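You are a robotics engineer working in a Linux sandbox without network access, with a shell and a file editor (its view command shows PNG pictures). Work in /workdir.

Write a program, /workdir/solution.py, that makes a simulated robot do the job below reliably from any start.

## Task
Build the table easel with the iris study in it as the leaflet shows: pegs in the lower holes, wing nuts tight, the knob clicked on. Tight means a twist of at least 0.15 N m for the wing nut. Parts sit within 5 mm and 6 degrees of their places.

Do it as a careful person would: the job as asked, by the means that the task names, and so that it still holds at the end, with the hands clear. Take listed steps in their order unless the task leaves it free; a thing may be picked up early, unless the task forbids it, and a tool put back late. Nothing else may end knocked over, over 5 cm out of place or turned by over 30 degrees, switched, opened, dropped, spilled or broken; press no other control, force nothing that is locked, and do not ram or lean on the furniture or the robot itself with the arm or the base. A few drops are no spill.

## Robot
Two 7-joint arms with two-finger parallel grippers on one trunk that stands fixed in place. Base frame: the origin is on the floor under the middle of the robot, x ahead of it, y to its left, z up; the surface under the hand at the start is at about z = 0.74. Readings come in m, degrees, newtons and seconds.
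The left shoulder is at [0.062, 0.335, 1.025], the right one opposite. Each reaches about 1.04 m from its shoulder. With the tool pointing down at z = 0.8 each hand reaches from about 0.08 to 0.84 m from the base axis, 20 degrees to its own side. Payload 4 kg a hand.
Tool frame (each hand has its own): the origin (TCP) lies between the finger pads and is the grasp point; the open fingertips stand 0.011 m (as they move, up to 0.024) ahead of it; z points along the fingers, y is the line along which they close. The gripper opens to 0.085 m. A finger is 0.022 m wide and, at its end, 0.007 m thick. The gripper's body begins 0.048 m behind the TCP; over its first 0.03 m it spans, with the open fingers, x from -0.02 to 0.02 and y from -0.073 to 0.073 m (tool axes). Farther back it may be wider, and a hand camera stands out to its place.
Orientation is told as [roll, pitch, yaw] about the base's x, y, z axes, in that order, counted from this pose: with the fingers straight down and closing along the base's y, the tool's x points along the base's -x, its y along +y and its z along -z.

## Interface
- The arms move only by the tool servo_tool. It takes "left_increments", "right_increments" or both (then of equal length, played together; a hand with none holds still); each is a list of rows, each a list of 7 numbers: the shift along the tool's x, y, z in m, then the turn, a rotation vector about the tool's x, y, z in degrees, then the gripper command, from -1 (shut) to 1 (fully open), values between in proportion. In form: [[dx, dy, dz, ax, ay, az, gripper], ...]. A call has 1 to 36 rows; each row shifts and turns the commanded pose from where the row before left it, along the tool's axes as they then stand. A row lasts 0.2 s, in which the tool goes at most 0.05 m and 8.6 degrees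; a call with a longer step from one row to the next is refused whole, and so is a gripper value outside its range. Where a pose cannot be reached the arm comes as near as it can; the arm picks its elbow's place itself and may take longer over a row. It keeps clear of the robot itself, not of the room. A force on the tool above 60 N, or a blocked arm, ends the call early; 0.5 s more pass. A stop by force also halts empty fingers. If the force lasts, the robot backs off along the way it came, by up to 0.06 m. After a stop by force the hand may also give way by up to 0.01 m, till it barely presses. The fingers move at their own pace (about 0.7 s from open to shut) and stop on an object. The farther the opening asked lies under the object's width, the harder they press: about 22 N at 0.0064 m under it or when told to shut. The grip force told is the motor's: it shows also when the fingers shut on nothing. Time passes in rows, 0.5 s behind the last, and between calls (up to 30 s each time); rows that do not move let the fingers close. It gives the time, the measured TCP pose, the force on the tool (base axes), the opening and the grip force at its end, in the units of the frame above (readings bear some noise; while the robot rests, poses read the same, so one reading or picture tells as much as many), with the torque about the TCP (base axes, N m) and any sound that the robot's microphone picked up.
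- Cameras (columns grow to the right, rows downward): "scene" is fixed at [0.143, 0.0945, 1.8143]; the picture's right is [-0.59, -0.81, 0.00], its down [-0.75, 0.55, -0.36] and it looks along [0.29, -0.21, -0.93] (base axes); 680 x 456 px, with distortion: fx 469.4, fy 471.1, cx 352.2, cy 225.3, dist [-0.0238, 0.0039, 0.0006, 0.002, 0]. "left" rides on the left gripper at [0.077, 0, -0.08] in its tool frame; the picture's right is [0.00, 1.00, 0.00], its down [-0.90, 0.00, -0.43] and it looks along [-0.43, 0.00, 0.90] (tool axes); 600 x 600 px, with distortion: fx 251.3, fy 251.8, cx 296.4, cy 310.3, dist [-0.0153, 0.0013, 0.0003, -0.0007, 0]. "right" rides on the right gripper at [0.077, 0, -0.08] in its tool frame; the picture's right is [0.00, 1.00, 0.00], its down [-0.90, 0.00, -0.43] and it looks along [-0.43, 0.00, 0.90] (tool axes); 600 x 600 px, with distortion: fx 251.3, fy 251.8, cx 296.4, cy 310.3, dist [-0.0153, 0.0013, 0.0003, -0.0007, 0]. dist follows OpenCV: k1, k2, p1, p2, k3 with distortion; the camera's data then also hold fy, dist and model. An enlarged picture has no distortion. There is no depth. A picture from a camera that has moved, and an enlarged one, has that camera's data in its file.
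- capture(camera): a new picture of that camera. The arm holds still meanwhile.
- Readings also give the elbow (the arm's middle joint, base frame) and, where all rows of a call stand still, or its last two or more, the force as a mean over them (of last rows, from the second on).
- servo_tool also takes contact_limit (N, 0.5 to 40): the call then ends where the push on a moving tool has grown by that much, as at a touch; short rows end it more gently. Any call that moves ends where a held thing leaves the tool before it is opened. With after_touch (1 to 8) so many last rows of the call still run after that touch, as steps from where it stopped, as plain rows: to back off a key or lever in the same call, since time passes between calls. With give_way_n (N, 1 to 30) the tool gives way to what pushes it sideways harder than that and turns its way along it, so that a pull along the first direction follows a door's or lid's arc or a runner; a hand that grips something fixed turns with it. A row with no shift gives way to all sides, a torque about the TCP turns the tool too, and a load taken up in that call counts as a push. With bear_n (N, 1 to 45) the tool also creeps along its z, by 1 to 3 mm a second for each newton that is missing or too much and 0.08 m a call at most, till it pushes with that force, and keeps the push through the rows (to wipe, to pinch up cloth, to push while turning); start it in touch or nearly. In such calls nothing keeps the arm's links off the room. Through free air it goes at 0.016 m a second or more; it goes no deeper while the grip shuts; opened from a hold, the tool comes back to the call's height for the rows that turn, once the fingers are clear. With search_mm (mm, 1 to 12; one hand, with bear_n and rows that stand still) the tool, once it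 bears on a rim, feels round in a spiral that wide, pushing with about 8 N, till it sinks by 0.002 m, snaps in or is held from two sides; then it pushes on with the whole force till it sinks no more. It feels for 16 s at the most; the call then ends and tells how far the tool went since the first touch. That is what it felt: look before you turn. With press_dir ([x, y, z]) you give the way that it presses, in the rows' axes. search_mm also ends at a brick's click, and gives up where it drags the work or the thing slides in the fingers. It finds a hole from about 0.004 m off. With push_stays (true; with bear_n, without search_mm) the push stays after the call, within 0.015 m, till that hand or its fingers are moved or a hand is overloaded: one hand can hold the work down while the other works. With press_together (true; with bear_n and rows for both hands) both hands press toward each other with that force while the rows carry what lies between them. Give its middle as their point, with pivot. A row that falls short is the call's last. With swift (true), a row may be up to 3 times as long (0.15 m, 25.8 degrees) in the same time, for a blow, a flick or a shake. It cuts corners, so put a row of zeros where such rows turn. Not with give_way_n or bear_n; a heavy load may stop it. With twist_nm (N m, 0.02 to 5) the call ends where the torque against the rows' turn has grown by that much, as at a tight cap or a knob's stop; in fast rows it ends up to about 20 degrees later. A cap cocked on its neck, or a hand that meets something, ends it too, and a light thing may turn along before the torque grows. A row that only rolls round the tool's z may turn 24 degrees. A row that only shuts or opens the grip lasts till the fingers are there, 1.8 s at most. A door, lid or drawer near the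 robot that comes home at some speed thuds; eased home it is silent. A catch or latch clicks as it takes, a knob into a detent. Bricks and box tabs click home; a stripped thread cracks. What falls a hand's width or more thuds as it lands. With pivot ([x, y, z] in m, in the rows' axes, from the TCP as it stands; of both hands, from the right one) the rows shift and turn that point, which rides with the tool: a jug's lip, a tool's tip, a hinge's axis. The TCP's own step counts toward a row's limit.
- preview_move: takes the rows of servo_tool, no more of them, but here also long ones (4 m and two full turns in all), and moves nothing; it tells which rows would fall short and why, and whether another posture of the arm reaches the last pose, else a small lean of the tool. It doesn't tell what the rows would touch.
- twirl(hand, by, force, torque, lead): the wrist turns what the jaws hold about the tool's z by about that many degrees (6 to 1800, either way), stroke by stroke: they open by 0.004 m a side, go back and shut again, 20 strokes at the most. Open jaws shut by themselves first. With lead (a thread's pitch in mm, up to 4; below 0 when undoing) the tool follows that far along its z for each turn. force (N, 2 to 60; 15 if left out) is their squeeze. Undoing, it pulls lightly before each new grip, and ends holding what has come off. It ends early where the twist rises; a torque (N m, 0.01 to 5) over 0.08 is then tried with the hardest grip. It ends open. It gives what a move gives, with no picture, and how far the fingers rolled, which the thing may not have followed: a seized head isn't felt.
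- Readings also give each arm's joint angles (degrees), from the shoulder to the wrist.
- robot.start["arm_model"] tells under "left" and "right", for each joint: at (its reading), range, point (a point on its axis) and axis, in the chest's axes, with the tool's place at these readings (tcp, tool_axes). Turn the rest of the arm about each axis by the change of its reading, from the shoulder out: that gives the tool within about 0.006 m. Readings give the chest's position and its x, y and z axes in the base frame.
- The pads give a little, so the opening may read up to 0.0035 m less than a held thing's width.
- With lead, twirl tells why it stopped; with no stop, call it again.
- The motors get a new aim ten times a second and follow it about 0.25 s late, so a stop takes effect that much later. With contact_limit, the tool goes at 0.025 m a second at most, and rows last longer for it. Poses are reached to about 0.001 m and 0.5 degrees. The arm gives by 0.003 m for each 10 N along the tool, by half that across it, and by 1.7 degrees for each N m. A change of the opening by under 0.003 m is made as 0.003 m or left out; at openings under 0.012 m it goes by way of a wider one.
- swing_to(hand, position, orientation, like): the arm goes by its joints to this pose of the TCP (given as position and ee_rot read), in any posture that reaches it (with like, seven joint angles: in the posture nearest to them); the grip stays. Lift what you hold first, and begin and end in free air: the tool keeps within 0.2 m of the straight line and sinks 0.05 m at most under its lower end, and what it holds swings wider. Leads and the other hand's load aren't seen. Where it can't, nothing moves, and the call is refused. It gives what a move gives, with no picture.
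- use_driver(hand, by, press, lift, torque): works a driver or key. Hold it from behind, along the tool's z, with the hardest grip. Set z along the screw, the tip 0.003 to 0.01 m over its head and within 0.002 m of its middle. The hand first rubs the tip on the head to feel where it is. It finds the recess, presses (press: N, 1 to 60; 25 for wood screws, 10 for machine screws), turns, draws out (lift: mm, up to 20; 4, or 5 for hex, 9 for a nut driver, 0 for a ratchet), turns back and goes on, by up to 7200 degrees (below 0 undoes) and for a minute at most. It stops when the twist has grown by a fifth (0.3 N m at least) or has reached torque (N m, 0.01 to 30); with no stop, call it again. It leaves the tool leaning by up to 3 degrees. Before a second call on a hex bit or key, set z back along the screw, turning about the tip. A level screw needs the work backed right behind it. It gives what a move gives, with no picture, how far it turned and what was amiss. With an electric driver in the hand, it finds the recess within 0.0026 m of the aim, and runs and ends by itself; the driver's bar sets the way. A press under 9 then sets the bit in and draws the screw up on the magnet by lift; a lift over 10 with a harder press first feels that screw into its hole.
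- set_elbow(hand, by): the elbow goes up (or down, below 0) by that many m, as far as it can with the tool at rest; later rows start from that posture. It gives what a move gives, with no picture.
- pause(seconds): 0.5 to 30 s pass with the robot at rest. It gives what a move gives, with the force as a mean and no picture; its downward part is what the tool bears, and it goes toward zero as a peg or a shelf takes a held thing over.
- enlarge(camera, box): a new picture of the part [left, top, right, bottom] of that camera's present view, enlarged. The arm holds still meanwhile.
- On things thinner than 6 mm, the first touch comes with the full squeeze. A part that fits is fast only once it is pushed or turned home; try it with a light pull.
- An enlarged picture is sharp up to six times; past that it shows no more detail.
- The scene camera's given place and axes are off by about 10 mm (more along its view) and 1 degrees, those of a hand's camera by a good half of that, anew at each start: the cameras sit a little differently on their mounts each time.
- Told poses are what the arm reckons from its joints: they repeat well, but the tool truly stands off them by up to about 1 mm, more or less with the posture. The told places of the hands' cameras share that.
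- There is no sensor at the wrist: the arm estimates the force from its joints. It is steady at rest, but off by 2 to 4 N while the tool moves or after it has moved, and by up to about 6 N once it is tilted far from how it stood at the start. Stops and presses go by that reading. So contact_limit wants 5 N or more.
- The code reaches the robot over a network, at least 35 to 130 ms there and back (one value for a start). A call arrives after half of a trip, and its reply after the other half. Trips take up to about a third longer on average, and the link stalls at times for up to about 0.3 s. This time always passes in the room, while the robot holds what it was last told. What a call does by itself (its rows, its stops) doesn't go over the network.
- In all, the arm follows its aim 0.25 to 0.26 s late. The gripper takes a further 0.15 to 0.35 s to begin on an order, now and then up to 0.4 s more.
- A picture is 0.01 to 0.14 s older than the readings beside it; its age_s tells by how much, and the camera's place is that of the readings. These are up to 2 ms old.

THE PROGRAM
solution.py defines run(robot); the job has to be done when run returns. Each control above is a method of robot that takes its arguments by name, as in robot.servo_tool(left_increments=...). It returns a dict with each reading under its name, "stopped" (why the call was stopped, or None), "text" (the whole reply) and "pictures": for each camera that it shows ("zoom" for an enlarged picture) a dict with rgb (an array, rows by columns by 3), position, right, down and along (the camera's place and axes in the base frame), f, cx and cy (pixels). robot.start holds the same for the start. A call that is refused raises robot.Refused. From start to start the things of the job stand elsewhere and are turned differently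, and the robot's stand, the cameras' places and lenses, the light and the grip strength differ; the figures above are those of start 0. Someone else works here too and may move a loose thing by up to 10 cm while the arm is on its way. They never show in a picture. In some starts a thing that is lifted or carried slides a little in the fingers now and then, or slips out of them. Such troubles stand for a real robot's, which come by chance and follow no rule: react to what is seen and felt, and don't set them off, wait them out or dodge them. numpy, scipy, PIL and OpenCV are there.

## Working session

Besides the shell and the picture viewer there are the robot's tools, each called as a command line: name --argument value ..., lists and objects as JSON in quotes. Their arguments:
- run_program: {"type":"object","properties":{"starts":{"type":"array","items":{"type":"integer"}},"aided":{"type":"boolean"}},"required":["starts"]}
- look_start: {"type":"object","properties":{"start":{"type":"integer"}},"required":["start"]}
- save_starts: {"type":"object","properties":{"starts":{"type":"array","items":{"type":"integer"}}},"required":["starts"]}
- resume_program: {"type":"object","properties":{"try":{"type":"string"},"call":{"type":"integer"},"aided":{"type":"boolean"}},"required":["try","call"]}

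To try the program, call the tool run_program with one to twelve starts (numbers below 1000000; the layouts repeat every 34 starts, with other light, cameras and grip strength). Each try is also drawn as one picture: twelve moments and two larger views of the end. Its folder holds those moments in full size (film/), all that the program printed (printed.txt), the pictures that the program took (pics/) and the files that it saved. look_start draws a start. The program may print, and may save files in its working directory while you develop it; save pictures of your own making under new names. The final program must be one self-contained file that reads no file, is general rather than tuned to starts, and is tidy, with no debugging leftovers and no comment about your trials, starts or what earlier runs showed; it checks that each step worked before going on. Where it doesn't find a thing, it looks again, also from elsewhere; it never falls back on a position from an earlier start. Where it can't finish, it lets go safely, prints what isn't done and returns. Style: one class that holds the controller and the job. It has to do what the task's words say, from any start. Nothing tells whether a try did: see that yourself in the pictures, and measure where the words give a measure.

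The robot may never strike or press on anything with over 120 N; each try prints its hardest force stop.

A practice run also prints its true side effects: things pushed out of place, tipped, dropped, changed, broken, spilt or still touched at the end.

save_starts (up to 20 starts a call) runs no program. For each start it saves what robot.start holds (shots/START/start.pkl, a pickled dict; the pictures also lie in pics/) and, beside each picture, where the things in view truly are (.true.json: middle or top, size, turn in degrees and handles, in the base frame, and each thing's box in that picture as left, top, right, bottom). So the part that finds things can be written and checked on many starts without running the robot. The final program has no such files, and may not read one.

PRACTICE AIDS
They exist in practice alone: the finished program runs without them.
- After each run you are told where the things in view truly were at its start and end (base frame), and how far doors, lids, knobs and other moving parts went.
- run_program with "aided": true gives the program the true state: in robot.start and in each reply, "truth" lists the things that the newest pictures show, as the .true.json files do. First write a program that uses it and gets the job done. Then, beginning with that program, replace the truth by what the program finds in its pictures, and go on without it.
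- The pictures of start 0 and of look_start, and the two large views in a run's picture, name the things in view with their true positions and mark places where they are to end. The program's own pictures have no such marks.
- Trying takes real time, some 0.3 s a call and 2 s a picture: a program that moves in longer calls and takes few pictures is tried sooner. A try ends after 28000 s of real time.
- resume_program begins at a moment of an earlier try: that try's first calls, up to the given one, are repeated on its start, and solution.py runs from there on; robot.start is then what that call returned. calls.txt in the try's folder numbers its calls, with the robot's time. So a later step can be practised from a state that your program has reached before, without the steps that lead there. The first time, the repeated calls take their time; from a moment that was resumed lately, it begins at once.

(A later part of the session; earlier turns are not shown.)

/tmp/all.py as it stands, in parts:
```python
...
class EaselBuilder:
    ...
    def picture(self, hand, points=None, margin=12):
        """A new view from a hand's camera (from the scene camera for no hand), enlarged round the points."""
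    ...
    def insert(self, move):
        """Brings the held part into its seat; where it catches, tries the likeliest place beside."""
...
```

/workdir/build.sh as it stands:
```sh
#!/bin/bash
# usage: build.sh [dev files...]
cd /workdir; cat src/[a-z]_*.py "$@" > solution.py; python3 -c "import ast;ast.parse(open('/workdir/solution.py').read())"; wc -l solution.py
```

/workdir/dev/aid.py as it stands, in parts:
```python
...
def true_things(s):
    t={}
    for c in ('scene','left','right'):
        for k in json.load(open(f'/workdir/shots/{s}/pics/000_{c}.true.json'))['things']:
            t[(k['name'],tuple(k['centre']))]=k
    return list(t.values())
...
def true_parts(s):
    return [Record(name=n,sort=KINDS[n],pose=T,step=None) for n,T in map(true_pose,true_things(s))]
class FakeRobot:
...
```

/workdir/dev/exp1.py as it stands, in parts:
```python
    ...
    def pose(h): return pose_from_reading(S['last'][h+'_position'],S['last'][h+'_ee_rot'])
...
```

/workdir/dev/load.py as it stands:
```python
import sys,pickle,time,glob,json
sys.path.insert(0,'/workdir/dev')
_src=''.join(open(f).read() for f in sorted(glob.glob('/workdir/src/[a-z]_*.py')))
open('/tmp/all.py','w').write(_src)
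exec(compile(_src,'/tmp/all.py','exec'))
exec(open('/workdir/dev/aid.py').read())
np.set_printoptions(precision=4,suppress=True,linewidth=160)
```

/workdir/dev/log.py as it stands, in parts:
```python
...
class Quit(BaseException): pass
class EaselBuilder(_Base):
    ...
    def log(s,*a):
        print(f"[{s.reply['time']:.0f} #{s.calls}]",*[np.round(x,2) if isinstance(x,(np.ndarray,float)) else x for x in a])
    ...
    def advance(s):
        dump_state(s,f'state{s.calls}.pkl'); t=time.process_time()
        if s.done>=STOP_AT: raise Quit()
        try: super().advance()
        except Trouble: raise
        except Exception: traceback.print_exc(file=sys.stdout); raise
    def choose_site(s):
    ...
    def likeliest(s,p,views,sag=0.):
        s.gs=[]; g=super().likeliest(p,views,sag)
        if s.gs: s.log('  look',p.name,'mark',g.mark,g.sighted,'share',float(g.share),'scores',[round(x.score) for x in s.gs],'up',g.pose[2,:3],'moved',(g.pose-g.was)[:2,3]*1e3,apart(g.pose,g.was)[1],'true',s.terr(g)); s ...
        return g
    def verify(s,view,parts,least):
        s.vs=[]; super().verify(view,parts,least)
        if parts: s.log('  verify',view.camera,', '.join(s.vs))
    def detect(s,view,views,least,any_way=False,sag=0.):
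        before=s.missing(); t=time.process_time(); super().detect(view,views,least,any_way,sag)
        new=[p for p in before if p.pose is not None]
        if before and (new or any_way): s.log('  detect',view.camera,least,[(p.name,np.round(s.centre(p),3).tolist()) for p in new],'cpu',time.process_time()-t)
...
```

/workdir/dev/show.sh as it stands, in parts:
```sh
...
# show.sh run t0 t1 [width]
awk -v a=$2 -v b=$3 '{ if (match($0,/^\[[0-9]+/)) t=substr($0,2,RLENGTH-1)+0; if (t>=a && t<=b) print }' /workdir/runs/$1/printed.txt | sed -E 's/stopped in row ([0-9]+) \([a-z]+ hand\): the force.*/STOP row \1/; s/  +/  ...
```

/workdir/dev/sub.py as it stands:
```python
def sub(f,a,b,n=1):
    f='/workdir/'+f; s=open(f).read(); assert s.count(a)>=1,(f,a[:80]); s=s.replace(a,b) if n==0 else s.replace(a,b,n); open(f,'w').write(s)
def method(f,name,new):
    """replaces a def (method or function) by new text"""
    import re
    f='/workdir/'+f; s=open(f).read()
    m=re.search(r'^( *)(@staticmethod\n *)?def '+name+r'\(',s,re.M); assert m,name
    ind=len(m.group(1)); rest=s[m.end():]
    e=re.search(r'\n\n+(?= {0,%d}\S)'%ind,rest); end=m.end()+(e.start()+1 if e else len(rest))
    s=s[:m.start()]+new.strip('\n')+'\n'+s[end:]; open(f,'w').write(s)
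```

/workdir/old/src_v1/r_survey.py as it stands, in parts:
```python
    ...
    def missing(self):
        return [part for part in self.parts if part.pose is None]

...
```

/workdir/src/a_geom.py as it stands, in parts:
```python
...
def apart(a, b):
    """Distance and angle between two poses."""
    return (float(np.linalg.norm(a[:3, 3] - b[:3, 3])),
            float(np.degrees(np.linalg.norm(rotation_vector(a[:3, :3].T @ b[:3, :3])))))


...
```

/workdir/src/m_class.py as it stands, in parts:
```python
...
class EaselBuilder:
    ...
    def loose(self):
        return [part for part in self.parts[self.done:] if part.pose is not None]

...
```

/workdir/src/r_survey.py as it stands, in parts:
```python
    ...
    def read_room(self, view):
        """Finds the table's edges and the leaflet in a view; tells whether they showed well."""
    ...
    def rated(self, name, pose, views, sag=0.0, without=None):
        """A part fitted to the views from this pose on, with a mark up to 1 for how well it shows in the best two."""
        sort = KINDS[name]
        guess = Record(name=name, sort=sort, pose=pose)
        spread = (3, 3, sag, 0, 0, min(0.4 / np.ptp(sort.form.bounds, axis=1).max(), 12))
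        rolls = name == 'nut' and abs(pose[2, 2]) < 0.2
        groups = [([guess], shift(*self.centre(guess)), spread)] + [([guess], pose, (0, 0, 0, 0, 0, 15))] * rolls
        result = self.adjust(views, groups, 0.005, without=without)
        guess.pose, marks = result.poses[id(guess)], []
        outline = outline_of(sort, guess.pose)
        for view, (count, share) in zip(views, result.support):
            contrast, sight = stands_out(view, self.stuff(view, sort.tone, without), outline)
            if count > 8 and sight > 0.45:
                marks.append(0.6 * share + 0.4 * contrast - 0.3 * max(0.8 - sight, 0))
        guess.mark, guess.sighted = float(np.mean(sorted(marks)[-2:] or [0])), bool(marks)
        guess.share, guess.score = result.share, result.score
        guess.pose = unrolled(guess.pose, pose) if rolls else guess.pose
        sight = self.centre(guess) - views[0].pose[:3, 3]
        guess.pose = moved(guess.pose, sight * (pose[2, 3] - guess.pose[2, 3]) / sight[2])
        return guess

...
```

```bash
cd /workdir; python3 - <<'E'
import sys; sys.path.insert(0,'dev')
from sub import *
sub('src/r_survey.py',"rolls = name == 'nut' and abs(pose[2, 2]) < 0.2","rolls = bool(name == 'nut' and abs(pose[2, 2]) < 0.2)")
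s=open('dev/log.py').read()
s=s.replace("except Exception: traceback.print_exc(file=sys.stdout); raise","except Exception: s.bug()")
s+='''    bugs=0
    def bug(s):
        traceback.print_exc(file=sys.stdout); s.bugs+=1
        if s.bugs>=2 and not s.quit: s.quit=True; raise Quit()
        raise
'''
open('dev/log.py','w').write(s)
E
cat > dev/smoke.py <<'E'
exec(open('/workdir/dev/load.py').read())
import os; os.makedirs('/tmp/sm',exist_ok=True); os.chdir('/tmp/sm')
exec(open('/workdir/dev/log.py').read())
n=int(sys.argv[1]); r=FakeRobot(n); b=EaselBuilder(r)
def call(control,**a): return r.start
b.call=call
views=[b.picture(h) for h in (None,*b.hands)]
print(b.read_room(views[0]))
b.truth=true_things(n)
for v in views[::-1]:
    b.detect(v,[v],0.6,sag=8); b.detect(v,[v],0.6,any_way=True)
print([p.name for p in b.missing()])
b.parts=[Record(**{**vars(q),'pose':p.pose,'name':p.name,'sort':p.sort}) for p,q in zip(true_parts(n),b.parts)]
for p in b.parts:
    b.vs=[]
    for v in views[1:]:
        g=b.likeliest(p,[v]); print(p.name,round(g.mark,2),g.sighted,g.expected,np.round(apart(g.pose,p.pose),3),end=' | ')
    print()
for v in views: b.verify(v,b.loose(),.3)
E
export OMP_NUM_THREADS=1; time python3 dev/smoke.py 3 2>&1 | cut -c1-220
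```

```text
True
[0 #0]   detect right 0.6 [('foot', [0.711, -0.105, 0.766]), ('foot', [0.464, 0.101, 0.766]), ('upright', [0.776, -0.152, 0.749]), ('upright', [0.463, 0.174, 0.749]), ('peg', [0.502, -0.105, 0.747]), ('peg', [0.541, -0.1
[0 #0]   detect right 0.6 [('sole', [0.609, 0.009, 0.754])] cpu 6.49
[0 #0]   detect left 0.6 [('trough', [0.366, 0.224, 0.748]), ('nut', [0.387, -0.022, 0.746]), ('mast', [0.409, 0.19, 0.752]), ('knob', [0.293, 0.084, 0.748])] cpu 2.3
[0 #0]   detect left 0.6 [] cpu 1.77
[0 #0]   detect scene 0.6 [('study', [0.613, 0.119, 0.82])] cpu 0.45
[]
sole 0.82 True True [0.007 0.181] | sole 0.38 True False [  0.029 180.   ] | 
foot 0.9 True True [0.006 0.956] | foot 0.38 True True [0.005 0.588] | 
upright 0.81 True True [0.005 0.341] | upright 0.27 True False [  0.181 179.927] | 
peg 0.54 True True [0.002 4.507] | peg 0.52 True True [0.006 1.548] | 
foot 0.61 True True [0.008 0.822] | foot 0.27 True False [  0.009 179.405] | 
upright 0.0 False True [0.005 0.35 ] | upright 0.32 True True [0.003 0.153] | 
peg 0.42 True True [0.    4.819] | peg 0.32 True True [0.005 3.796] | 
ledge 0.0 False True [0. 0.] | ledge 0.49 True False [  0.022 179.605] | 
rail 0.0 False True [0.001 0.847] | rail 0.18 True True [0.005 0.12 ] | 
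mast 0.76 True True [0.004 0.818] | mast 0.0 False True [0.    0.102] | 
study 0.0 False True [0.003 0.334] | study 0.22 True True [0.008 1.083] | 
clamp 0.94 True True [0.008 0.634] | clamp 0.76 True False [  0.033 180.   ] | 
trough 0.93 True True [0.002 0.612] | trough 0.0 False True [0. 0.] | 
nut 0.8 True True [0.006 0.902] | nut 0.19 True True [0.003 2.145] | 
nut 0.0 False True [0. 0.] | nut 0.0 False True [0. 0.] | 
knob 1.0 True True [0.003 0.002] | knob 0.0 False True [0.004 0.   ] | 
[0 #0]   LOSE foot verify
[0 #0]   LOSE upright verify
[0 #0]   LOSE ledge verify
[0 #0]   LOSE mast verify
[0 #0]   LOSE clamp verify
[0 #0]   LOSE nut verify
[0 #0]   LOSE nut verify
[0 #0]   verify scene sole 0.43, foot 0.20, upright 0.24, (peg 0.14), (foot 0.00), (upright 0.00), (peg 0.00), ledge 0.13, (rail 0.00), mast 0.24, study 0.35, clamp 0.11, trough 0.49, nut -0.00, nut 0.09, (knob 0.00)
[0 #0]   LOSE foot verify
[0 #0]   LOSE upright verify
[0 #0]   verify left sole 0.39, peg 0.54, foot 0.27, upright 0.00, peg 0.42, (rail 0.44), (study 0.59), trough 0.93, knob 1.00
[0 #0]   LOSE sole verify
[0 #0]   LOSE peg verify
[0 #0]   LOSE peg verify
[0 #0]   LOSE rail verify
[0 #0]   LOSE study verify
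[0 #0]   verify right sole 0.18, peg 0.27, peg 0.12, rail 0.10, study -0.01, (trough 0.00), (knob 0.14)
real	0m21.850s
user	0m20.721s
sys	0m0.923s
```

```bash
cd /workdir; ./build.sh dev/aid.py dev/log.py; python3 -m pyflakes solution.py 2>&1 | head
```

```text
2874 solution.py
python3.13: No module named pyflakes
```

run_program --starts '[3,8,11,4]' --aided true

```text
start 3: the program ran to its end; ended at 2516 s after 1287 calls; force stops 0; side effects: none; picture: runs/044_start3/film.png
truly, at the start (base frame, m): weighted easel sole middle [0.62, 0.009, 0.754], turned -45.0 degrees; easel foot middle [0.474, 0.099, 0.766], turned -46.0 degrees; easel upright middle [0.473, 0.171, 0.749], turned -45.0 degrees; ledge peg middle [0.512, -0.106, 0.747], turned -30.0 degrees; easel foot middle [0.725, -0.106, 0.766], turned -45.0 degrees; easel upright middle [0.792, -0.154, 0.749], turned -45.0 degrees; ledge peg middle [0.552, -0.143, 0.747], turned -10.0 degrees; picture ledge middle [0.927, -0.237, 0.748], turned -71.0 degrees; top rail middle [0.696, -0.307, 0.746], turned 104.0 degrees; easel mast middle [0.415, 0.191, 0.752], turned -142.0 degrees; iris study middle [0.625, 0.108, 0.819], turned -59.0 degrees; picture clamp middle [0.572, -0.061, 0.749], turned -12.0 degrees; brush trough middle [0.366, 0.221, 0.748], turned 45.0 degrees; wing nut middle [0.387, -0.028, 0.746], turned 91.0 degrees; wing nut middle [0.736, 0.032, 0.746], turned -103.0 degrees; mast knob middle [0.291, 0.081, 0.748], turned -103.0 degrees
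truly, at the end (base frame, m): weighted easel sole middle [0.566, 0.072, 0.754], turned -41.0 degrees; easel foot middle [0.615, 0.022, 0.766], turned -41.0 degrees; easel upright middle [0.513, 0.118, 0.852], turned -42.0 degrees; ledge peg middle [0.506, 0.109, 0.809], turned -36.0 degrees; easel foot middle [0.51, 0.114, 0.766], turned -41.0 degrees; easel upright middle [0.618, 0.026, 0.852], turned -43.0 degrees; ledge peg middle [0.61, 0.018, 0.809], turned -42.0 degrees; picture ledge middle [0.559, 0.064, 0.824], turned -41.0 degrees; top rail middle [0.567, 0.072, 0.936], turned 139.0 degrees; easel mast middle [0.415, 0.191, 0.752], turned -142.0 degrees; iris study middle [0.629, 0.123, 0.819], turned -40.0 degrees; picture clamp middle [0.619, -0.1, 0.749], turned -40.0 degrees; brush trough middle [0.522, 0.022, 0.768], turned 139.0 degrees; wing nut middle [0.513, 0.118, 0.951], turned 95.0 degrees; wing nut middle [0.618, 0.026, 0.951], turned 77.0 degrees; mast knob middle [0.291, 0.081, 0.748], turned -103.0 degrees
, 'travel', 'run_through'] 3.27 0.46 F [-1.5  1.1  0.2] [-7.6 44.4  0.7 62.8 -3.7 53.3 99.7] time: 2386.5
[2386 #1212]   detect right 0.66 [] cpu 0.3
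[2389 #1214]   detect right 0.66 [] cpu 0.1
With 10 parts in place: the nut is not to be found.
[2389 #1215]   detect right 0.72 [] cpu 0.11
[2394 #1217]   detect scene 0.72 [] cpu 0.46
[2403 #1221]   detect right 0.72 [] cpu 0.46
[2403 #1221]   detect right 0.66 [] cpu 0.38
[2407 #1223]   detect scene 0.66 [] cpu 0.35
[2407 #1224]   detect scene 0.66 [] cpu 0.34
[2407 #1225]   detect scene 0.66 [] cpu 0.26
[2407 #1226]   detect scene 0.66 [] cpu 0.36
[2407 #1227]   detect scene 0.66 [] cpu 0.3
[2407 #1228]   detect scene 0.66 [] cpu 0.38
[2407 #1229]   detect scene 0.66 [] cpu 0.16
[2407 #1230]   detect scene 0.66 [] cpu 0.13
[2414 #1232]   detect right 0.66 [] cpu 0.33
[2421 #1235]   detect left 0.66 [] cpu 0.44
[2429 #1238]   detect right 0.66 [] cpu 0.36
[2432 #1240]   detect right 0.66 [] cpu 0.07
[2436 #1242]   detect right 0.66 [] cpu 0.28
[2442 #1245]   detect left 0.66 [] cpu 0.41
[2449 #1248]   detect right 0.66 [] cpu 0.17
[2451 #1250]   detect right 0.66 [] cpu 0.1
With 10 parts in place: the nut is not to be found.
[2451 #1251]   detect right 0.72 [] cpu 0.11
[2456 #1253]   detect scene 0.72 [] cpu 0.44
[2464 #1257]   detect right 0.72 [] cpu 0.37
[2464 #1257]   detect right 0.66 [] cpu 0.31
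[2468 #1259]   detect scene 0.66 [] cpu 0.3
[2468 #1260]   detect scene 0.66 [] cpu 0.29
[2468 #1261]   detect scene 0.66 [] cpu 0.2
[2468 #1262]   detect scene 0.66 [] cpu 0.23
[2468 #1263]   detect scene 0.66 [] cpu 0.21
[2468 #1264]   detect scene 0.66 [] cpu 0.29
[2468 #1265]   detect scene 0.66 [] cpu 0.11
[2468 #1266]   detect scene 0.66 [] cpu 0.08
[2474 #1268]   detect right 0.66 [] cpu 0.29
[2481 #1271]   detect left 0.66 [] cpu 0.4
[2488 #1273]     OFF ['look_around', 'bring', 'travel', 'run_through'] 3.42 0.36 F [ 0.   0.4 -0.2] [  4.8  50.   -6.1  46.4   4.9  84.  110.7] time: 2488.5
[2488 #1274]   detect right 0.66 [] cpu 0.35
[2491 #1276]   detect right 0.66 [] cpu 0.07
[2495 #1278]   detect right 0.66 [] cpu 0.44
[2495 #1278]     swing 2 right [ 41.  35. -18.  76.  11.  71. 121.] -> [-59.   3. -20.  91.   1.  86. 129.] 
[2502 #1281]   detect left 0.66 [] cpu 0.59
[2508 #1284]   detect right 0.66 [] cpu 0.3
[2511 #1286]   detect right 0.66 [] cpu 0.09
With 10 parts in place: the nut is not to be found.
Not done: nut, nut, mast, study, clamp, knob.
[2516 #1287] END cpu 367.58 wall 3739.86 MB 578

start 8: the program ran to its end; ended at 2580 s after 1347 calls; force stops 0; side effects: none; picture: runs/044_start8/film.png
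truly, at the start (base frame, m): weighted easel sole middle [0.711, 0.06, 0.754], turned -44.0 degrees; easel foot middle [0.628, 0.179, 0.766], turned -49.0 degrees; easel upright middle [0.526, 0.157, 0.749], turned -49.0 degrees; ledge peg middle [0.569, -0.062, 0.747], turned -33.0 degrees; easel foot middle [0.891, -0.021, 0.766], turned -45.0 degrees; easel upright middle [0.859, 0.007, 0.749], turned -47.0 degrees; ledge peg middle [0.709, -0.107, 0.747], turned -67.0 degrees; picture ledge middle [1.022, -0.202, 0.748], turned -60.0 degrees; top rail middle [0.784, -0.229, 0.746], turned 130.0 degrees; easel mast middle [0.513, 0.206, 0.752], turned -135.0 degrees; iris study middle [0.753, 0.126, 0.819], turned -49.0 degrees; picture clamp middle [0.482, 0.016, 0.749], turned 117.0 degrees; brush trough middle [0.51, 0.275, 0.748], turned 49.0 degrees; wing nut middle [0.422, 0.056, 0.746], turned 89.0 degrees; wing nut middle [0.632, -0.006, 0.746], turned 154.0 degrees; mast knob middle [0.623, -0.113, 0.748], turned 73.0 degrees
truly, at the end (base frame, m): weighted easel sole middle [0.575, 0.087, 0.754], turned 36.0 degrees; easel foot middle [0.628, 0.132, 0.766], turned -144.0 degrees; easel upright middle [0.631, 0.128, 0.852], turned -145.0 degrees; easel foot middle [0.516, 0.049, 0.766], turned -144.0 degrees; easel upright middle [0.519, 0.045, 0.852], turned 34.0 degrees; picture ledge middle [0.568, 0.095, 0.824], turned -144.0 degrees; top rail middle [0.575, 0.087, 0.936], turned -143.0 degrees; easel mast middle [0.575, 0.087, 0.876], turned 38.0 degrees; iris study middle [0.761, 0.272, 0.746], turned 8.0 degrees; picture clamp middle [0.68, 0.239, 0.749], turned 180.0 degrees; brush trough middle [0.536, 0.14, 0.768], turned 36.0 degrees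; wing nut middle [0.519, 0.045, 0.951], turned 95.0 degrees; wing nut middle [0.631, 0.128, 0.951], turned 179.0 degrees; mast knob middle [0.623, -0.113, 0.748], turned 73.0 degrees
ne 0.66 [] cpu 0.16
[2407 #1267]   detect scene 0.66 [] cpu 0.46
[2422 #1269]   detect left 0.66 [] cpu 2.48
[2427 #1271]   detect left 0.66 [] cpu 2.67
[2433 #1273]   detect left 0.66 [] cpu 1.14
[2433 #1273]     swing 2 left [-10.  33. -52.  93.  28.  68.  42.] -> [ 31.  46.   0.  30.  -0. 104.  29.] 
[2440 #1276]   detect left 0.66 [] cpu 1.41
[2444 #1278]   detect left 0.66 [] cpu 0.2
[2444 #1278]     swing 2 left [  0.  60. -19.  54. -14.  36.  63.] -> [-80.  13. -80.  90.  13.  88. 115.] 
[2452 #1281]   detect right 0.66 [] cpu 0.24
[2454 #1283]   detect right 0.66 [] cpu 0.25
[2456 #1285]   detect right 0.66 [] cpu 0.29
With 13 parts in place: the study is not to be found.
[2456 #1286]   detect right 0.72 [] cpu 0.33
[2460 #1288]   detect scene 0.72 [] cpu 2.17
[2470 #1292]   detect right 0.72 [] cpu 1.62
[2470 #1292]   detect right 0.66 [] cpu 2.36
[2477 #1294]   detect scene 0.66 [] cpu 2.42
[2477 #1295]   detect scene 0.66 [] cpu 2.08
[2477 #1296]   detect scene 0.66 [] cpu 1.82
[2477 #1297]   detect scene 0.66 [] cpu 1.3
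[2477 #1298]   detect scene 0.66 [] cpu 2.3
[2477 #1299]   detect scene 0.66 [] cpu 0.7
[2477 #1300]   detect scene 0.66 [] cpu 0.2
[2477 #1301]   detect scene 0.66 [] cpu 0.47
[2494 #1303]   detect right 0.66 [] cpu 2.13
[2498 #1305]   detect right 0.66 [] cpu 0.82
[2501 #1307]   detect right 0.66 [] cpu 0.62
[2504 #1309]   detect right 0.66 [] cpu 0.31
[2511 #1312]   detect left 0.66 [] cpu 2.49
[2516 #1314]   detect left 0.66 [] cpu 1.37
[2524 #1317]   detect right 0.66 [] cpu 0.26
[2527 #1319]   detect right 0.66 [] cpu 0.29
With 13 parts in place: the study is not to be found.
[2527 #1320]   detect right 0.72 [] cpu 0.29
[2531 #1322]   detect scene 0.72 [] cpu 1.96
[2540 #1326]   detect right 0.72 [] cpu 0.9
[2540 #1326]   detect right 0.66 [] cpu 1.99
[2546 #1328]   detect scene 0.66 [] cpu 1.83
[2546 #1329]   detect scene 0.66 [] cpu 1.5
[2546 #1330]   detect scene 0.66 [] cpu 1.3
[2546 #1331]   detect scene 0.66 [] cpu 0.88
[2546 #1332]   detect scene 0.66 [] cpu 1.59
[2546 #1333]   detect scene 0.66 [] cpu 0.48
[2546 #1334]   detect scene 0.66 [] cpu 0.14
[2546 #1335]   detect scene 0.66 [] cpu 0.26
[2559 #1337]   detect right 0.66 [] cpu 2.25
[2563 #1339]   detect right 0.66 [] cpu 0.96
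[2567 #1341]   detect right 0.66 [] cpu 0.66
[2570 #1343]   detect right 0.66 [] cpu 0.22
[2576 #1346]   detect left 0.66 [] cpu 1.92
[2576 #1346] WALL LIMIT
Not done: study, clamp, knob.
[2580 #1347] END cpu 524.26 wall 4004.43 MB 597

start 11: the program ran to its end; ended at 1634 s after 1010 calls; force stops 0; side effects: none; picture: runs/044_start11/film.png
truly, at the start (base frame, m): weighted easel sole middle [0.698, 0.013, 0.754], turned -38.0 degrees; easel foot middle [0.564, 0.106, 0.766], turned -39.0 degrees; easel upright middle [0.605, 0.221, 0.749], turned -44.0 degrees; ledge peg middle [0.505, 0.128, 0.747], turned -59.0 degrees; easel foot middle [0.701, -0.108, 0.766], turned 46.0 degrees; easel upright middle [0.855, -0.168, 0.749], turned -46.0 degrees; ledge peg middle [0.638, -0.125, 0.747], turned -77.0 degrees; picture ledge middle [0.952, -0.222, 0.748], turned 29.0 degrees; top rail middle [0.739, -0.247, 0.746], turned -51.0 degrees; easel mast middle [0.512, 0.202, 0.752], turned -134.0 degrees; iris study middle [0.701, 0.185, 0.819], turned -42.0 degrees; picture clamp middle [0.431, 0.038, 0.749], turned -139.0 degrees; brush trough middle [0.447, 0.215, 0.748], turned 44.0 degrees; wing nut middle [0.562, -0.071, 0.746], turned -104.0 degrees; wing nut middle [0.784, 0.173, 0.746], turned 72.0 degrees; mast knob middle [0.554, 0.018, 0.748], turned 170.0 degrees
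truly, at the end (base frame, m): weighted easel sole middle [0.53, 0.016, 0.754], turned -33.0 degrees; easel foot middle [0.565, -0.059, 0.775], turned -32.0 degrees; easel upright middle [0.564, -0.061, 0.841], turned -32.0 degrees; ledge peg middle [0.479, 0.155, 0.747], turned 135.0 degrees; easel foot middle [0.469, 0.049, 0.766], turned -32.0 degrees; easel upright middle [0.471, 0.054, 0.852], turned -32.0 degrees; ledge peg middle [0.639, -0.125, 0.747], turned -77.0 degrees; picture ledge middle [0.952, -0.222, 0.748], turned 29.0 degrees; top rail middle [0.739, -0.247, 0.746], turned -51.0 degrees; easel mast middle [0.51, 0.203, 0.752], turned 55.0 degrees; iris study middle [0.701, 0.185, 0.819], turned -42.0 degrees; picture clamp middle [0.62, -0.179, 0.749], turned 180.0 degrees; brush trough middle [0.447, 0.215, 0.748], turned 44.0 degrees; wing nut middle [0.38, 0.08, 0.749], turned -160.0 degrees; wing nut middle [0.784, 0.173, 0.746], turned 72.0 degrees; mast knob middle [0.4, 0.04, 0.748], turned 142.0 degrees
'run_through'] 3.66 0.41 F [ 0.2  0.4 -1.1] [ 5.7 62.2 -5.6 43.  15.4 36.2 74.3] time: 1523.7
[1524 #938]   detect right 0.66 [] cpu 0.09
[1526 #940]   detect right 0.66 [] cpu 0.12
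With 4 parts in place: the upright is not to be found.
[1526 #941]   detect right 0.72 [] cpu 0.16
[1530 #943]   detect scene 0.72 [] cpu 0.28
[1539 #947]   detect right 0.72 [] cpu 0.09
[1539 #947]   detect right 0.66 [] cpu 0.09
[1543 #949]   detect scene 0.66 [] cpu 0.14
[1543 #950]   detect scene 0.66 [] cpu 0.41
[1543 #951]   detect scene 0.66 [] cpu 0.09
[1543 #952]   detect scene 0.66 [] cpu 0.21
[1543 #953]   detect scene 0.66 [] cpu 0.29
[1543 #954]   detect scene 0.66 [] cpu 0.45
[1543 #955]   detect scene 0.66 [] cpu 0.08
[1543 #956]   detect scene 0.66 [] cpu 0.1
[1550 #958]   detect right 0.66 [] cpu 0.1
[1552 #960]   detect right 0.66 [] cpu 0.37
[1556 #962]   detect right 0.66 [] cpu 0.05
[1559 #964]   detect right 0.66 [] cpu 0.12
[1566 #967]   detect left 0.66 [] cpu 0.25
[1569 #969]   detect left 0.66 [] cpu 0.38
[1576 #972]   detect right 0.66 [] cpu 0.09
[1578 #974]   detect right 0.66 [] cpu 0.12
With 4 parts in place: the upright is not to be found.
[1578 #975]   detect right 0.72 [] cpu 0.16
[1582 #977]   detect scene 0.72 [] cpu 0.29
[1590 #981]   detect right 0.72 [] cpu 0.09
[1590 #981]   detect right 0.66 [] cpu 0.09
[1594 #983]   detect scene 0.66 [] cpu 0.15
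[1594 #984]   detect scene 0.66 [] cpu 0.44
[1594 #985]   detect scene 0.66 [] cpu 0.1
[1594 #986]   detect scene 0.66 [] cpu 0.24
[1594 #987]   detect scene 0.66 [] cpu 0.35
[1594 #988]   detect scene 0.66 [] cpu 0.55
[1594 #989]   detect scene 0.66 [] cpu 0.08
[1594 #990]   detect scene 0.66 [] cpu 0.1
[1602 #991]     OFF ['look_around', 'bring', 'travel', 'run_through'] 4.22 0.71 F [ 1.7 -0.8  1.2] [ 21.1  54.  -12.8  44.9   4.9  63.2  91.9] time: 1601.5
[1602 #991]     swing 2 right [ 21.  54. -13.  45.   5.  63.  92.] -> [ 19.  54. -20.  45.  12.  63.  89.] 
[1603 #993]   detect right 0.66 [] cpu 0.12
[1604 #995]   detect right 0.66 [] cpu 0.4
[1608 #997]   detect right 0.66 [] cpu 0.06
[1612 #999]   detect right 0.66 [] cpu 0.15
[1618 #1002]   detect left 0.66 [] cpu 0.32
[1620 #1004]   detect left 0.66 [] cpu 0.38
[1628 #1007]   detect right 0.66 [] cpu 0.09
[1630 #1009]   detect right 0.66 [] cpu 0.14
With 4 parts in place: the upright is not to be found.
Not done: upright, peg, peg, trough, ledge, rail, nut, nut, mast, study, clamp, knob.
[1634 #1010] END cpu 182.73 wall 2215.94 MB 629

start 4: the program ran to its end; ended at 1787 s after 913 calls; force stops 0; side effects: none; picture: runs/044_start4/film.png
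truly, at the start (base frame, m): weighted easel sole middle [0.577, -0.008, 0.754], turned -48.0 degrees; easel foot middle [0.502, 0.127, 0.766], turned -49.0 degrees; easel upright middle [0.473, 0.171, 0.749], turned -45.0 degrees; ledge peg middle [0.552, -0.088, 0.747], turned -64.0 degrees; easel foot middle [0.726, -0.104, 0.766], turned -40.0 degrees; easel upright middle [0.824, -0.112, 0.749], turned -44.0 degrees; ledge peg middle [0.503, -0.164, 0.747], turned -44.0 degrees; picture ledge middle [0.894, -0.225, 0.748], turned 143.0 degrees; top rail middle [0.746, -0.32, 0.746], turned 133.0 degrees; easel mast middle [0.434, 0.185, 0.752], turned -138.0 degrees; iris study middle [0.606, 0.097, 0.819], turned -65.0 degrees; picture clamp middle [0.464, -0.121, 0.749], turned -37.0 degrees; brush trough middle [0.39, 0.223, 0.748], turned 50.0 degrees; wing nut middle [0.73, 0.007, 0.746], turned 79.0 degrees; wing nut middle [0.435, 0.032, 0.746], turned -147.0 degrees; mast knob middle [0.58, 0.259, 0.748], turned -154.0 degrees
truly, at the end (base frame, m): weighted easel sole middle [0.635, -0.148, 0.754], turned -60.0 degrees; easel foot middle [0.666, -0.212, 0.766], turned -61.0 degrees; easel upright middle [0.67, -0.209, 0.852], turned -61.0 degrees; easel foot middle [0.596, -0.09, 0.766], turned -61.0 degrees; easel upright middle [0.6, -0.088, 0.852], turned -63.0 degrees; ledge peg middle [0.589, -0.094, 0.809], turned -58.0 degrees; picture ledge middle [0.626, -0.154, 0.824], turned -60.0 degrees; top rail middle [0.636, -0.147, 0.936], turned 120.0 degrees; easel mast middle [0.434, 0.185, 0.752], turned -138.0 degrees; iris study middle [0.668, 0.032, 0.746], turned -57.0 degrees; picture clamp middle [0.464, -0.121, 0.749], turned -37.0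 degrees; brush trough middle [0.578, -0.18, 0.768], turned -60.0 degrees; wing nut middle [0.739, -0.004, 0.746], turned 87.0 degrees; wing nut middle [0.6, -0.088, 0.951], turned -101.0 degrees; mast knob middle [0.58, 0.259, 0.748], turned -154.0 degrees
[1603 #851]   detect right 0.66 [] cpu 0.14
[1603 #851]     swing 2 right [ -3.  65.  18.  37. -55.  63. -33.] -> [-80.  13. -80.  90.  13.  88. 115.] 
[1613 #854]   detect left 0.66 [] cpu 0.36
[1619 #857]   detect right 0.66 [] cpu 0.17
[1625 #859]   detect right 0.66 [] cpu 0.45
With 11 parts in place: the nut is not to be found.
[1625 #860]   detect right 0.72 [] cpu 0.48
[1629 #862]   detect scene 0.72 [('nut', [0.741, -0.003, 0.746])] cpu 0.81
[1629 #862]   LOSE nut disbelieve
With 11 parts in place: there is no way to bring the nut to its seat.
[1629 #863]   detect scene 0.72 [] cpu 0.57
[1629 #863]     swing 2 right [-71.   8. -63.  90.   7.  87. 123.] -> [ 10.  60.   0.  33. -20.  84.  51.] 
[1656 #867]   detect right 0.72 [] cpu 0.61
[1656 #867]   detect right 0.72 [] cpu 0.61
[1656 #867]     swing 2 right [ 30.  48.  -5.  53.  16.  62. 142.] -> [-80.  13. -80.  90.  13.  88. 115.] 
[1663 #869]   detect scene 0.66 [('nut', [0.74, -0.005, 0.746])] cpu 0.71
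[1663 #869]   LOSE nut disbelieve
With 11 parts in place: there is no way to bring the nut to its seat.
[1663 #870]   detect scene 0.72 [] cpu 0.59
[1689 #875]   detect right 0.72 [] cpu 0.55
[1689 #875]   detect left 0.72 [] cpu 0.49
[1694 #877]   detect scene 0.66 [] cpu 0.49
[1694 #878]   detect scene 0.66 [] cpu 0.51
[1694 #879]   detect scene 0.66 [] cpu 0.52
[1694 #880]   detect scene 0.66 [] cpu 0.67
[1694 #881]   detect scene 0.66 [] cpu 0.64
[1694 #882]   detect scene 0.66 [] cpu 0.64
[1694 #883]   detect scene 0.66 [] cpu 0.17
[1694 #884]   detect scene 0.66 [] cpu 0.43
[1702 #886]   detect right 0.66 [] cpu 0.75
[1710 #889]   detect left 0.66 [] cpu 0.53
[1717 #892]   detect right 0.66 [] cpu 0.27
[1720 #894]   detect right 0.66 [] cpu 0.27
[1724 #896]   detect right 0.66 [] cpu 0.07
[1730 #899]   detect left 0.66 [] cpu 0.24
[1736 #902]   detect right 0.66 [] cpu 0.11
[1741 #904]   detect right 0.66 [] cpu 0.3
With 11 parts in place: the nut is not to be found.
[1741 #905]   detect right 0.72 [] cpu 0.33
[1745 #907]   detect scene 0.72 [] cpu 0.47
[1752 #911]   detect left 0.72 [('nut', [0.739, -0.004, 0.746])] cpu 0.82
[1752 #911]   LOSE nut disbelieve
With 11 parts in place: there is no way to bring the nut to its seat.
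[1752 #912]   detect left 0.72 [('nut', [0.739, -0.004, 0.746])] cpu 0.48
[1752 #912]   LOSE nut disbelieve
With 11 parts in place: there is no way to bring the nut to its seat.
Not done: nut, mast, study, clamp, knob.
[1787 #913] END cpu 447.17 wall 2726.23 MB 598
```

```bash
cd /workdir; for s in 3 8 11 4; do echo == $s; grep -E "^With|PLAN|LOSE|PUSHER|pushed|site" runs/044_start$s/printed.txt | sed -E 's/ cpu.*//; s/ w [0-9]+ .*//' | uniq | awk '{k=$0; sub(/^\[[^]]*\]/,"",k); if (k!=last) print; last=k}' | head -75 | cut -c1-130; done
```

```text
== 3
[37 #19] site [0.51 0.03] -60.0 done 0
[37 #19] PLAN 0 foot left stage 0.73
[92 #34] PLAN 0 clamp right stage 0.61
[117 #49] PLAN 0 sole right seat 0.67
[135 #63] PLAN 1 foot right seat 0.54
[164 #85] PLAN 2 foot left seat 0.8
[210 #120] PLAN 3 upright left seat 1.93
[239 #142] PLAN 4 upright right stage 3.89
[267 #158] PLAN 4 upright left seat 2.44
[300 #180] PLAN 5 peg left seat 2.44
[326 #205] PLAN 6 peg right seat 2.15
[369 #237] PLAN 7 trough left seat 1.18
[409 #265] PLAN 8 ledge right stage 6.58
[440 #282] PLAN 8 ledge right seat 2.47
[525 #354] PLAN 9 rail right seat 1.01
[558 #381] PLAN 10 nut right stage 2.53
[590 #396] PLAN 10 nut right seat 0.9
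[774 #485] PLAN 11 nut right stage 9.76
[807 #501] PLAN 11 nut right stage 4.67
With 11 parts in place: the nut has tipped in the fingers.
[843 #520]   LOSE nut disbelieve
With 11 parts in place: the nut is not where it was.
[843 #521] PLAN 11 nut right seat 0.89
With 11 parts in place: the fingers met something on their way to the nut.
[862 #529] PLAN 11 nut right seat 1.18
With 11 parts in place: the fingers met something on their way to the nut.
[875 #537] PLAN 11 nut right seat 3.79
With 11 parts in place: the fingers met something on their way to the nut.
[885 #545] PLAN 11 nut right seat 3.89
With 11 parts in place: the fingers met something on their way to the nut.
[899 #553] PLAN 11 nut right stage 3.67
[910 #560]   LOSE nut pick
With 11 parts in place: the nut did not come between the fingers.
[919 #565] PLAN 11 nut right stage 3.29
[940 #579] PLAN 11 nut right seat 0.77
[1119 #681] PUSHER ('right', 0.036, 3.6, '(0.498,-0.062,0.832) tilt 75 dir 70 camup 0.0')
[1137 #688]   pushed; easel moved [-0.39  7.86 -1.04] 2.57
With 12 parts in place: the peg is not home.
[1148 #693] PUSHER ('right', 0.036, 3.3, '(0.507,-0.060,0.830) tilt 75 dir 73 camup 0.0')
[1166 #699]   pushed; easel moved [ 0.88 14.02 -0.84] 2.92
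With 12 parts in place: the peg is not home.
[1176 #704] PUSHER ('right', 0.036, 3.1, '(0.519,-0.057,0.830) tilt 75 dir 76 camup 0.0')
[1195 #710]   pushed; easel moved [ 0.79 11.69 -1.06] 1.43
With 12 parts in place: the peg is not home.
[1206 #715] PUSHER ('right', 0.036, 3.0, '(0.525,-0.050,0.829) tilt 75 dir 64 camup 0.0')
[1225 #721]   pushed; easel moved [ 1.11 11.86  0.68] 2.87
With 12 parts in place: the peg is not home.
[1245 #728] PUSHER ('right', 0.036, 3.0, '(0.535,-0.048,0.830) tilt 75 dir 67 camup 0.0')
[1273 #736]   pushed; easel moved [-0.29  9.6  -0.26] 1.92
With 12 parts in place: the peg is not home.
[1292 #742] PUSHER ('right', 0.036, 2.9, '(0.540,-0.046,0.830) tilt 75 dir 69 camup 0.0')
[1321 #750]   pushed; easel moved [0.43 9.94 1.51] 1.82
With 12 parts in place: the peg is not home.
[1338 #756] PUSHER ('right', 0.036, 2.9, '(0.547,-0.042,0.830) tilt 75 dir 71 camup 0.0')
[1364 #764]   pushed; easel moved [ 0.53 10.63  0.84] 1.89
With 12 parts in place: the peg is not home.
[1382 #770] PUSHER ('right', 0.036, 2.9, '(0.553,-0.039,0.830) tilt 75 dir 73 camup 0.0')
[1409 #778]   pushed; easel moved [ 0.93 11.46  1.1 ] 2.39
With 12 parts in place: the peg is not home.
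[1426 #784] PUSHER ('right', 0.036, 2.9, '(0.560,-0.035,0.830) tilt 75 dir 76 camup 0.0')
[1452 #791]   pushed; easel moved [0.22 6.78 0.61] 0.84
With 12 parts in place: the peg is not home.
[1470 #796] PUSHER ('right', 0.036, 2.9, '(0.564,-0.033,0.830) tilt 75 dir 77 camup 0.0')
[1498 #803]   pushed; easel moved [0.49 8.56 1.02] 1.77
With 12 parts in place: the peg is not home.
[1516 #808]   LOSE nut review
[1516 #808] PUSHER ('right', 0.036, 2.8, '(0.566,-0.025,0.830) tilt 75 dir 64 camup -0.0')
[1542 #815]   pushed; easel moved [1.83 8.03 1.49] 1.61
With 11 parts in place: the peg is not home.
[1554 #820]   LOSE nut review
[1554 #820] PUSHER ('right', 0.036, 2.2, '(0.571,-0.022,0.832) tilt 75 dir 66 camup -0.0')
[1574 #826]   pushed; easel moved [-0.07  3.29 -1.22] 0.41
With 10 parts in place: the peg is not home.
[1593 #832] PUSHER ('right', 0.036, 2.8, '(0.574,-0.021,0.830) tilt 75 dir 67 camup 0.0')
[1623 #840]   pushed; easel moved [0.22 6.25 1.03] 1.19
== 8
[37 #19] site [0.56 0.1 ] -135.0 done 0
[37 #19] PLAN 0 foot left stage 0.71
[91 #34] PLAN 0 upright left stage 3.45
[112 #48] PLAN 0 clamp right stage 1.33
[149 #64] PLAN 0 sole left stage 4.18
[178 #81] PLAN 0 sole left seat 0.71
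[200 #95] PLAN 1 foot left seat 0.64
[232 #116] PLAN 2 foot right seat 3.06
[323 #179] PLAN 3 upright left seat 2.1
[379 #208] PLAN 4 clamp left stage 0.94
[416 #222] PLAN 4 peg right stage 3.14
[444 #237] PLAN 4 upright right stage 3.07
[464 #251] PLAN 4 upright right seat 2.04
[501 #279] PLAN 5 peg left seat 2.62
[565 #331] PLAN 6 peg left seat 2.68
[608 #362] PLAN 7 trough left seat 0.54
[641 #388] PLAN 8 rail right stage 3.58
[669 #403] PLAN 8 ledge right stage 7.94
[710 #419] PLAN 8 ledge right seat 2.99
[728 #428]   LOSE ledge feel_load
With 8 parts in place: the ledge slipped out of the fingers.
[737 #434] PLAN 8 ledge right seat 3.86
[792 #460] PLAN 9 rail left seat 2.07
[837 #488] PLAN 10 nut right stage 1.52
[865 #503] PLAN 10 nut left seat 0.98
With 10 parts in place: the easel is not where it was.
[903 #526] PLAN 10 nut left seat 0.91
[1075 #601] PLAN 11 nut right stage 6.21
[1112 #618] PLAN 11 nut right stage 3.83
With 11 parts in place: the nut has tipped in the fingers.
[1138 #636]   LOSE nut disbelieve
With 11 parts in place: the nut is not where it was.
[1138 #637] PLAN 11 nut right seat 0.69
With 11 parts in place: the fingers met something on their way to the nut.
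[1151 #645] PLAN 11 nut left seat 0.86
With 11 parts in place: the fingers met something on their way to the nut.
[1168 #654] PLAN 11 nut right seat 1.95
With 11 parts in place: the fingers met something on their way to the nut.
[1186 #663] PLAN 11 nut left seat 1.9
With 11 parts in place: the fingers met something on their way to the nut.
[1206 #673] PLAN 11 nut left seat 4.67
With 11 parts in place: the fingers met something on their way to the nut.
[1217 #681] PLAN 11 nut left seat 4.95
With 11 parts in place: the fingers met something on their way to the nut.
[1231 #689] PLAN 11 nut right seat 5.71
With 11 parts in place: the fingers met something on their way to the nut.
[1256 #700] PLAN 11 nut right seat 5.91
With 11 parts in place: the fingers met something on their way to the nut.
[1271 #708] PLAN 11 nut right stage 3.01
[1282 #715]   LOSE nut pick
With 11 parts in place: the nut did not come between the fingers.
[1287 #718] PLAN 11 nut right stage 4.23
[1309 #732] PLAN 11 nut right seat 0.57
[1484 #809] PUSHER ('left', 0.06, 2.8, '(0.491,0.076,0.841) tilt 75 dir -83 camup 0.0')
[1503 #817]   pushed; easel moved [-0.31 -0.66 -0.15] 0.15
[1503 #817] PUSHER ('left', 0.06, 2.1, '(0.601,0.162,0.841) tilt 75 dir -82 camup 0.0')
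[1514 #823]   pushed; easel moved [ 0.93  2.82 -0.49] 0.87
[1514 #823] PLAN 12 mast left seat 2.05
[1573 #858] PLAN 13 study left seat 3.0
[1587 #865]   LOSE study feel_load
With 13 parts in place: the study slipped out of the fingers.
With 13 parts in place: the study is not to be found.
[2382 #1253]   LOSE study disbelieve
With 13 parts in place: there is no way to bring the study to its seat.
With 13 parts in place: the study is not to be found.
== 11
[38 #19] site [0.54 0.  ] -45.0 done 0
[38 #19] PLAN 0 foot left stage 1.0
[94 #34] PLAN 0 nut left stage 4.66
[123 #49] PLAN 0 clamp right stage 1.05
[153 #64] PLAN 0 knob right stage 2.07
[172 #78] PLAN 0 sole right seat 0.68
[194 #92] PLAN 1 foot right seat 0.86
[228 #119] PLAN 2 foot right seat 1.24
[271 #153] PLAN 3 upright right stage 3.12
[293 #167] PLAN 3 upright left seat 2.05
[335 #189] PLAN 4 upright left stage 3.49
[362 #203] PLAN 4 upright right seat 2.57
[401 #225] PLAN 5 peg right seat 3.57
With 5 parts in place: the easel is not where it was.
[452 #247]   LOSE upright review
With 4 parts in place: the upright is not to be found.
== 4
[39 #19] site [ 0.64 -0.15] -60.0 done 0
[39 #19] PLAN 0 foot right stage 1.24
[89 #33] PLAN 0 peg right stage 2.35
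[111 #47] PLAN 0 sole right seat 0.53
[131 #61] PLAN 1 upright right stage 5.06
[152 #75] PLAN 1 foot right seat 0.31
[160 #79]   LOSE study verify
With 1 parts in place: the foot does not go into its seat.
[332 #195] PLAN 1 foot right seat 0.35
[339 #198]   LOSE upright verify
[339 #198]   LOSE nut verify
With 1 parts in place: a part is not where it was.
[403 #233] PLAN 1 upright left stage 2.29
[427 #247] PLAN 1 foot left seat 0.39
[460 #275] PLAN 2 foot right seat 0.57
[500 #304] PLAN 3 upright right seat 1.84
[529 #325] PLAN 4 upright right seat 3.61
[567 #347] PLAN 5 peg right seat 2.3
[599 #373] PLAN 6 peg right seat 2.43
[629 #398] PLAN 7 trough right seat 1.18
[669 #423] PLAN 8 ledge right stage 5.13
[693 #437] PLAN 8 ledge left seat 3.43
[738 #463] PLAN 9 rail right seat 1.1
[780 #490] PLAN 10 nut left stage 1.63
[808 #505] PLAN 10 nut right seat 0.91
[955 #572]   LOSE nut disbelieve
With 11 parts in place: there is no way to bring the nut to its seat.
[986 #580]   LOSE nut disbelieve
With 11 parts in place: there is no way to bring the nut to its seat.
With 11 parts in place: the nut is not to be found.
[1083 #627]   LOSE nut disbelieve
With 11 parts in place: there is no way to bring the nut to its seat.
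[1110 #635]   LOSE nut disbelieve
With 11 parts in place: there is no way to bring the nut to its seat.
With 11 parts in place: the nut is not to be found.
[1205 #679]   LOSE nut disbelieve
With 11 parts in place: there is no way to bring the nut to its seat.
[1232 #686]   LOSE nut disbelieve
With 11 parts in place: there is no way to bring the nut to its seat.
With 11 parts in place: the nut is not to be found.
[1323 #729]   LOSE nut disbelieve
With 11 parts in place: there is no way to bring the nut to its seat.
[1348 #736]   LOSE nut disbelieve
With 11 parts in place: there is no way to bring the nut to its seat.
[1389 #754]   LOSE nut disbelieve
With 11 parts in place: there is no way to bring the nut to its seat.
With 11 parts in place: the nut is not to be found.
[1474 #798]   LOSE nut disbelieve
With 11 parts in place: there is no way to bring the nut to its seat.
[1474 #799]   LOSE nut disbelieve
With 11 parts in place: there is no way to bring the nut to its seat.
[1531 #820]   LOSE nut disbelieve
With 11 parts in place: there is no way to bring the nut to its seat.
With 11 parts in place: the nut is not to be found.
[1629 #862]   LOSE nut disbelieve
With 11 parts in place: there is no way to bring the nut to its seat.
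[1663 #869]   LOSE nut disbelieve
With 11 parts in place: there is no way to bring the nut to its seat.
With 11 parts in place: the nut is not to be found.
[1752 #911]   LOSE nut disbelieve
With 11 parts in place: there is no way to bring the nut to its seat.
[1752 #912]   LOSE nut disbelieve
With 11 parts in place: there is no way to bring the nut to its seat.
```

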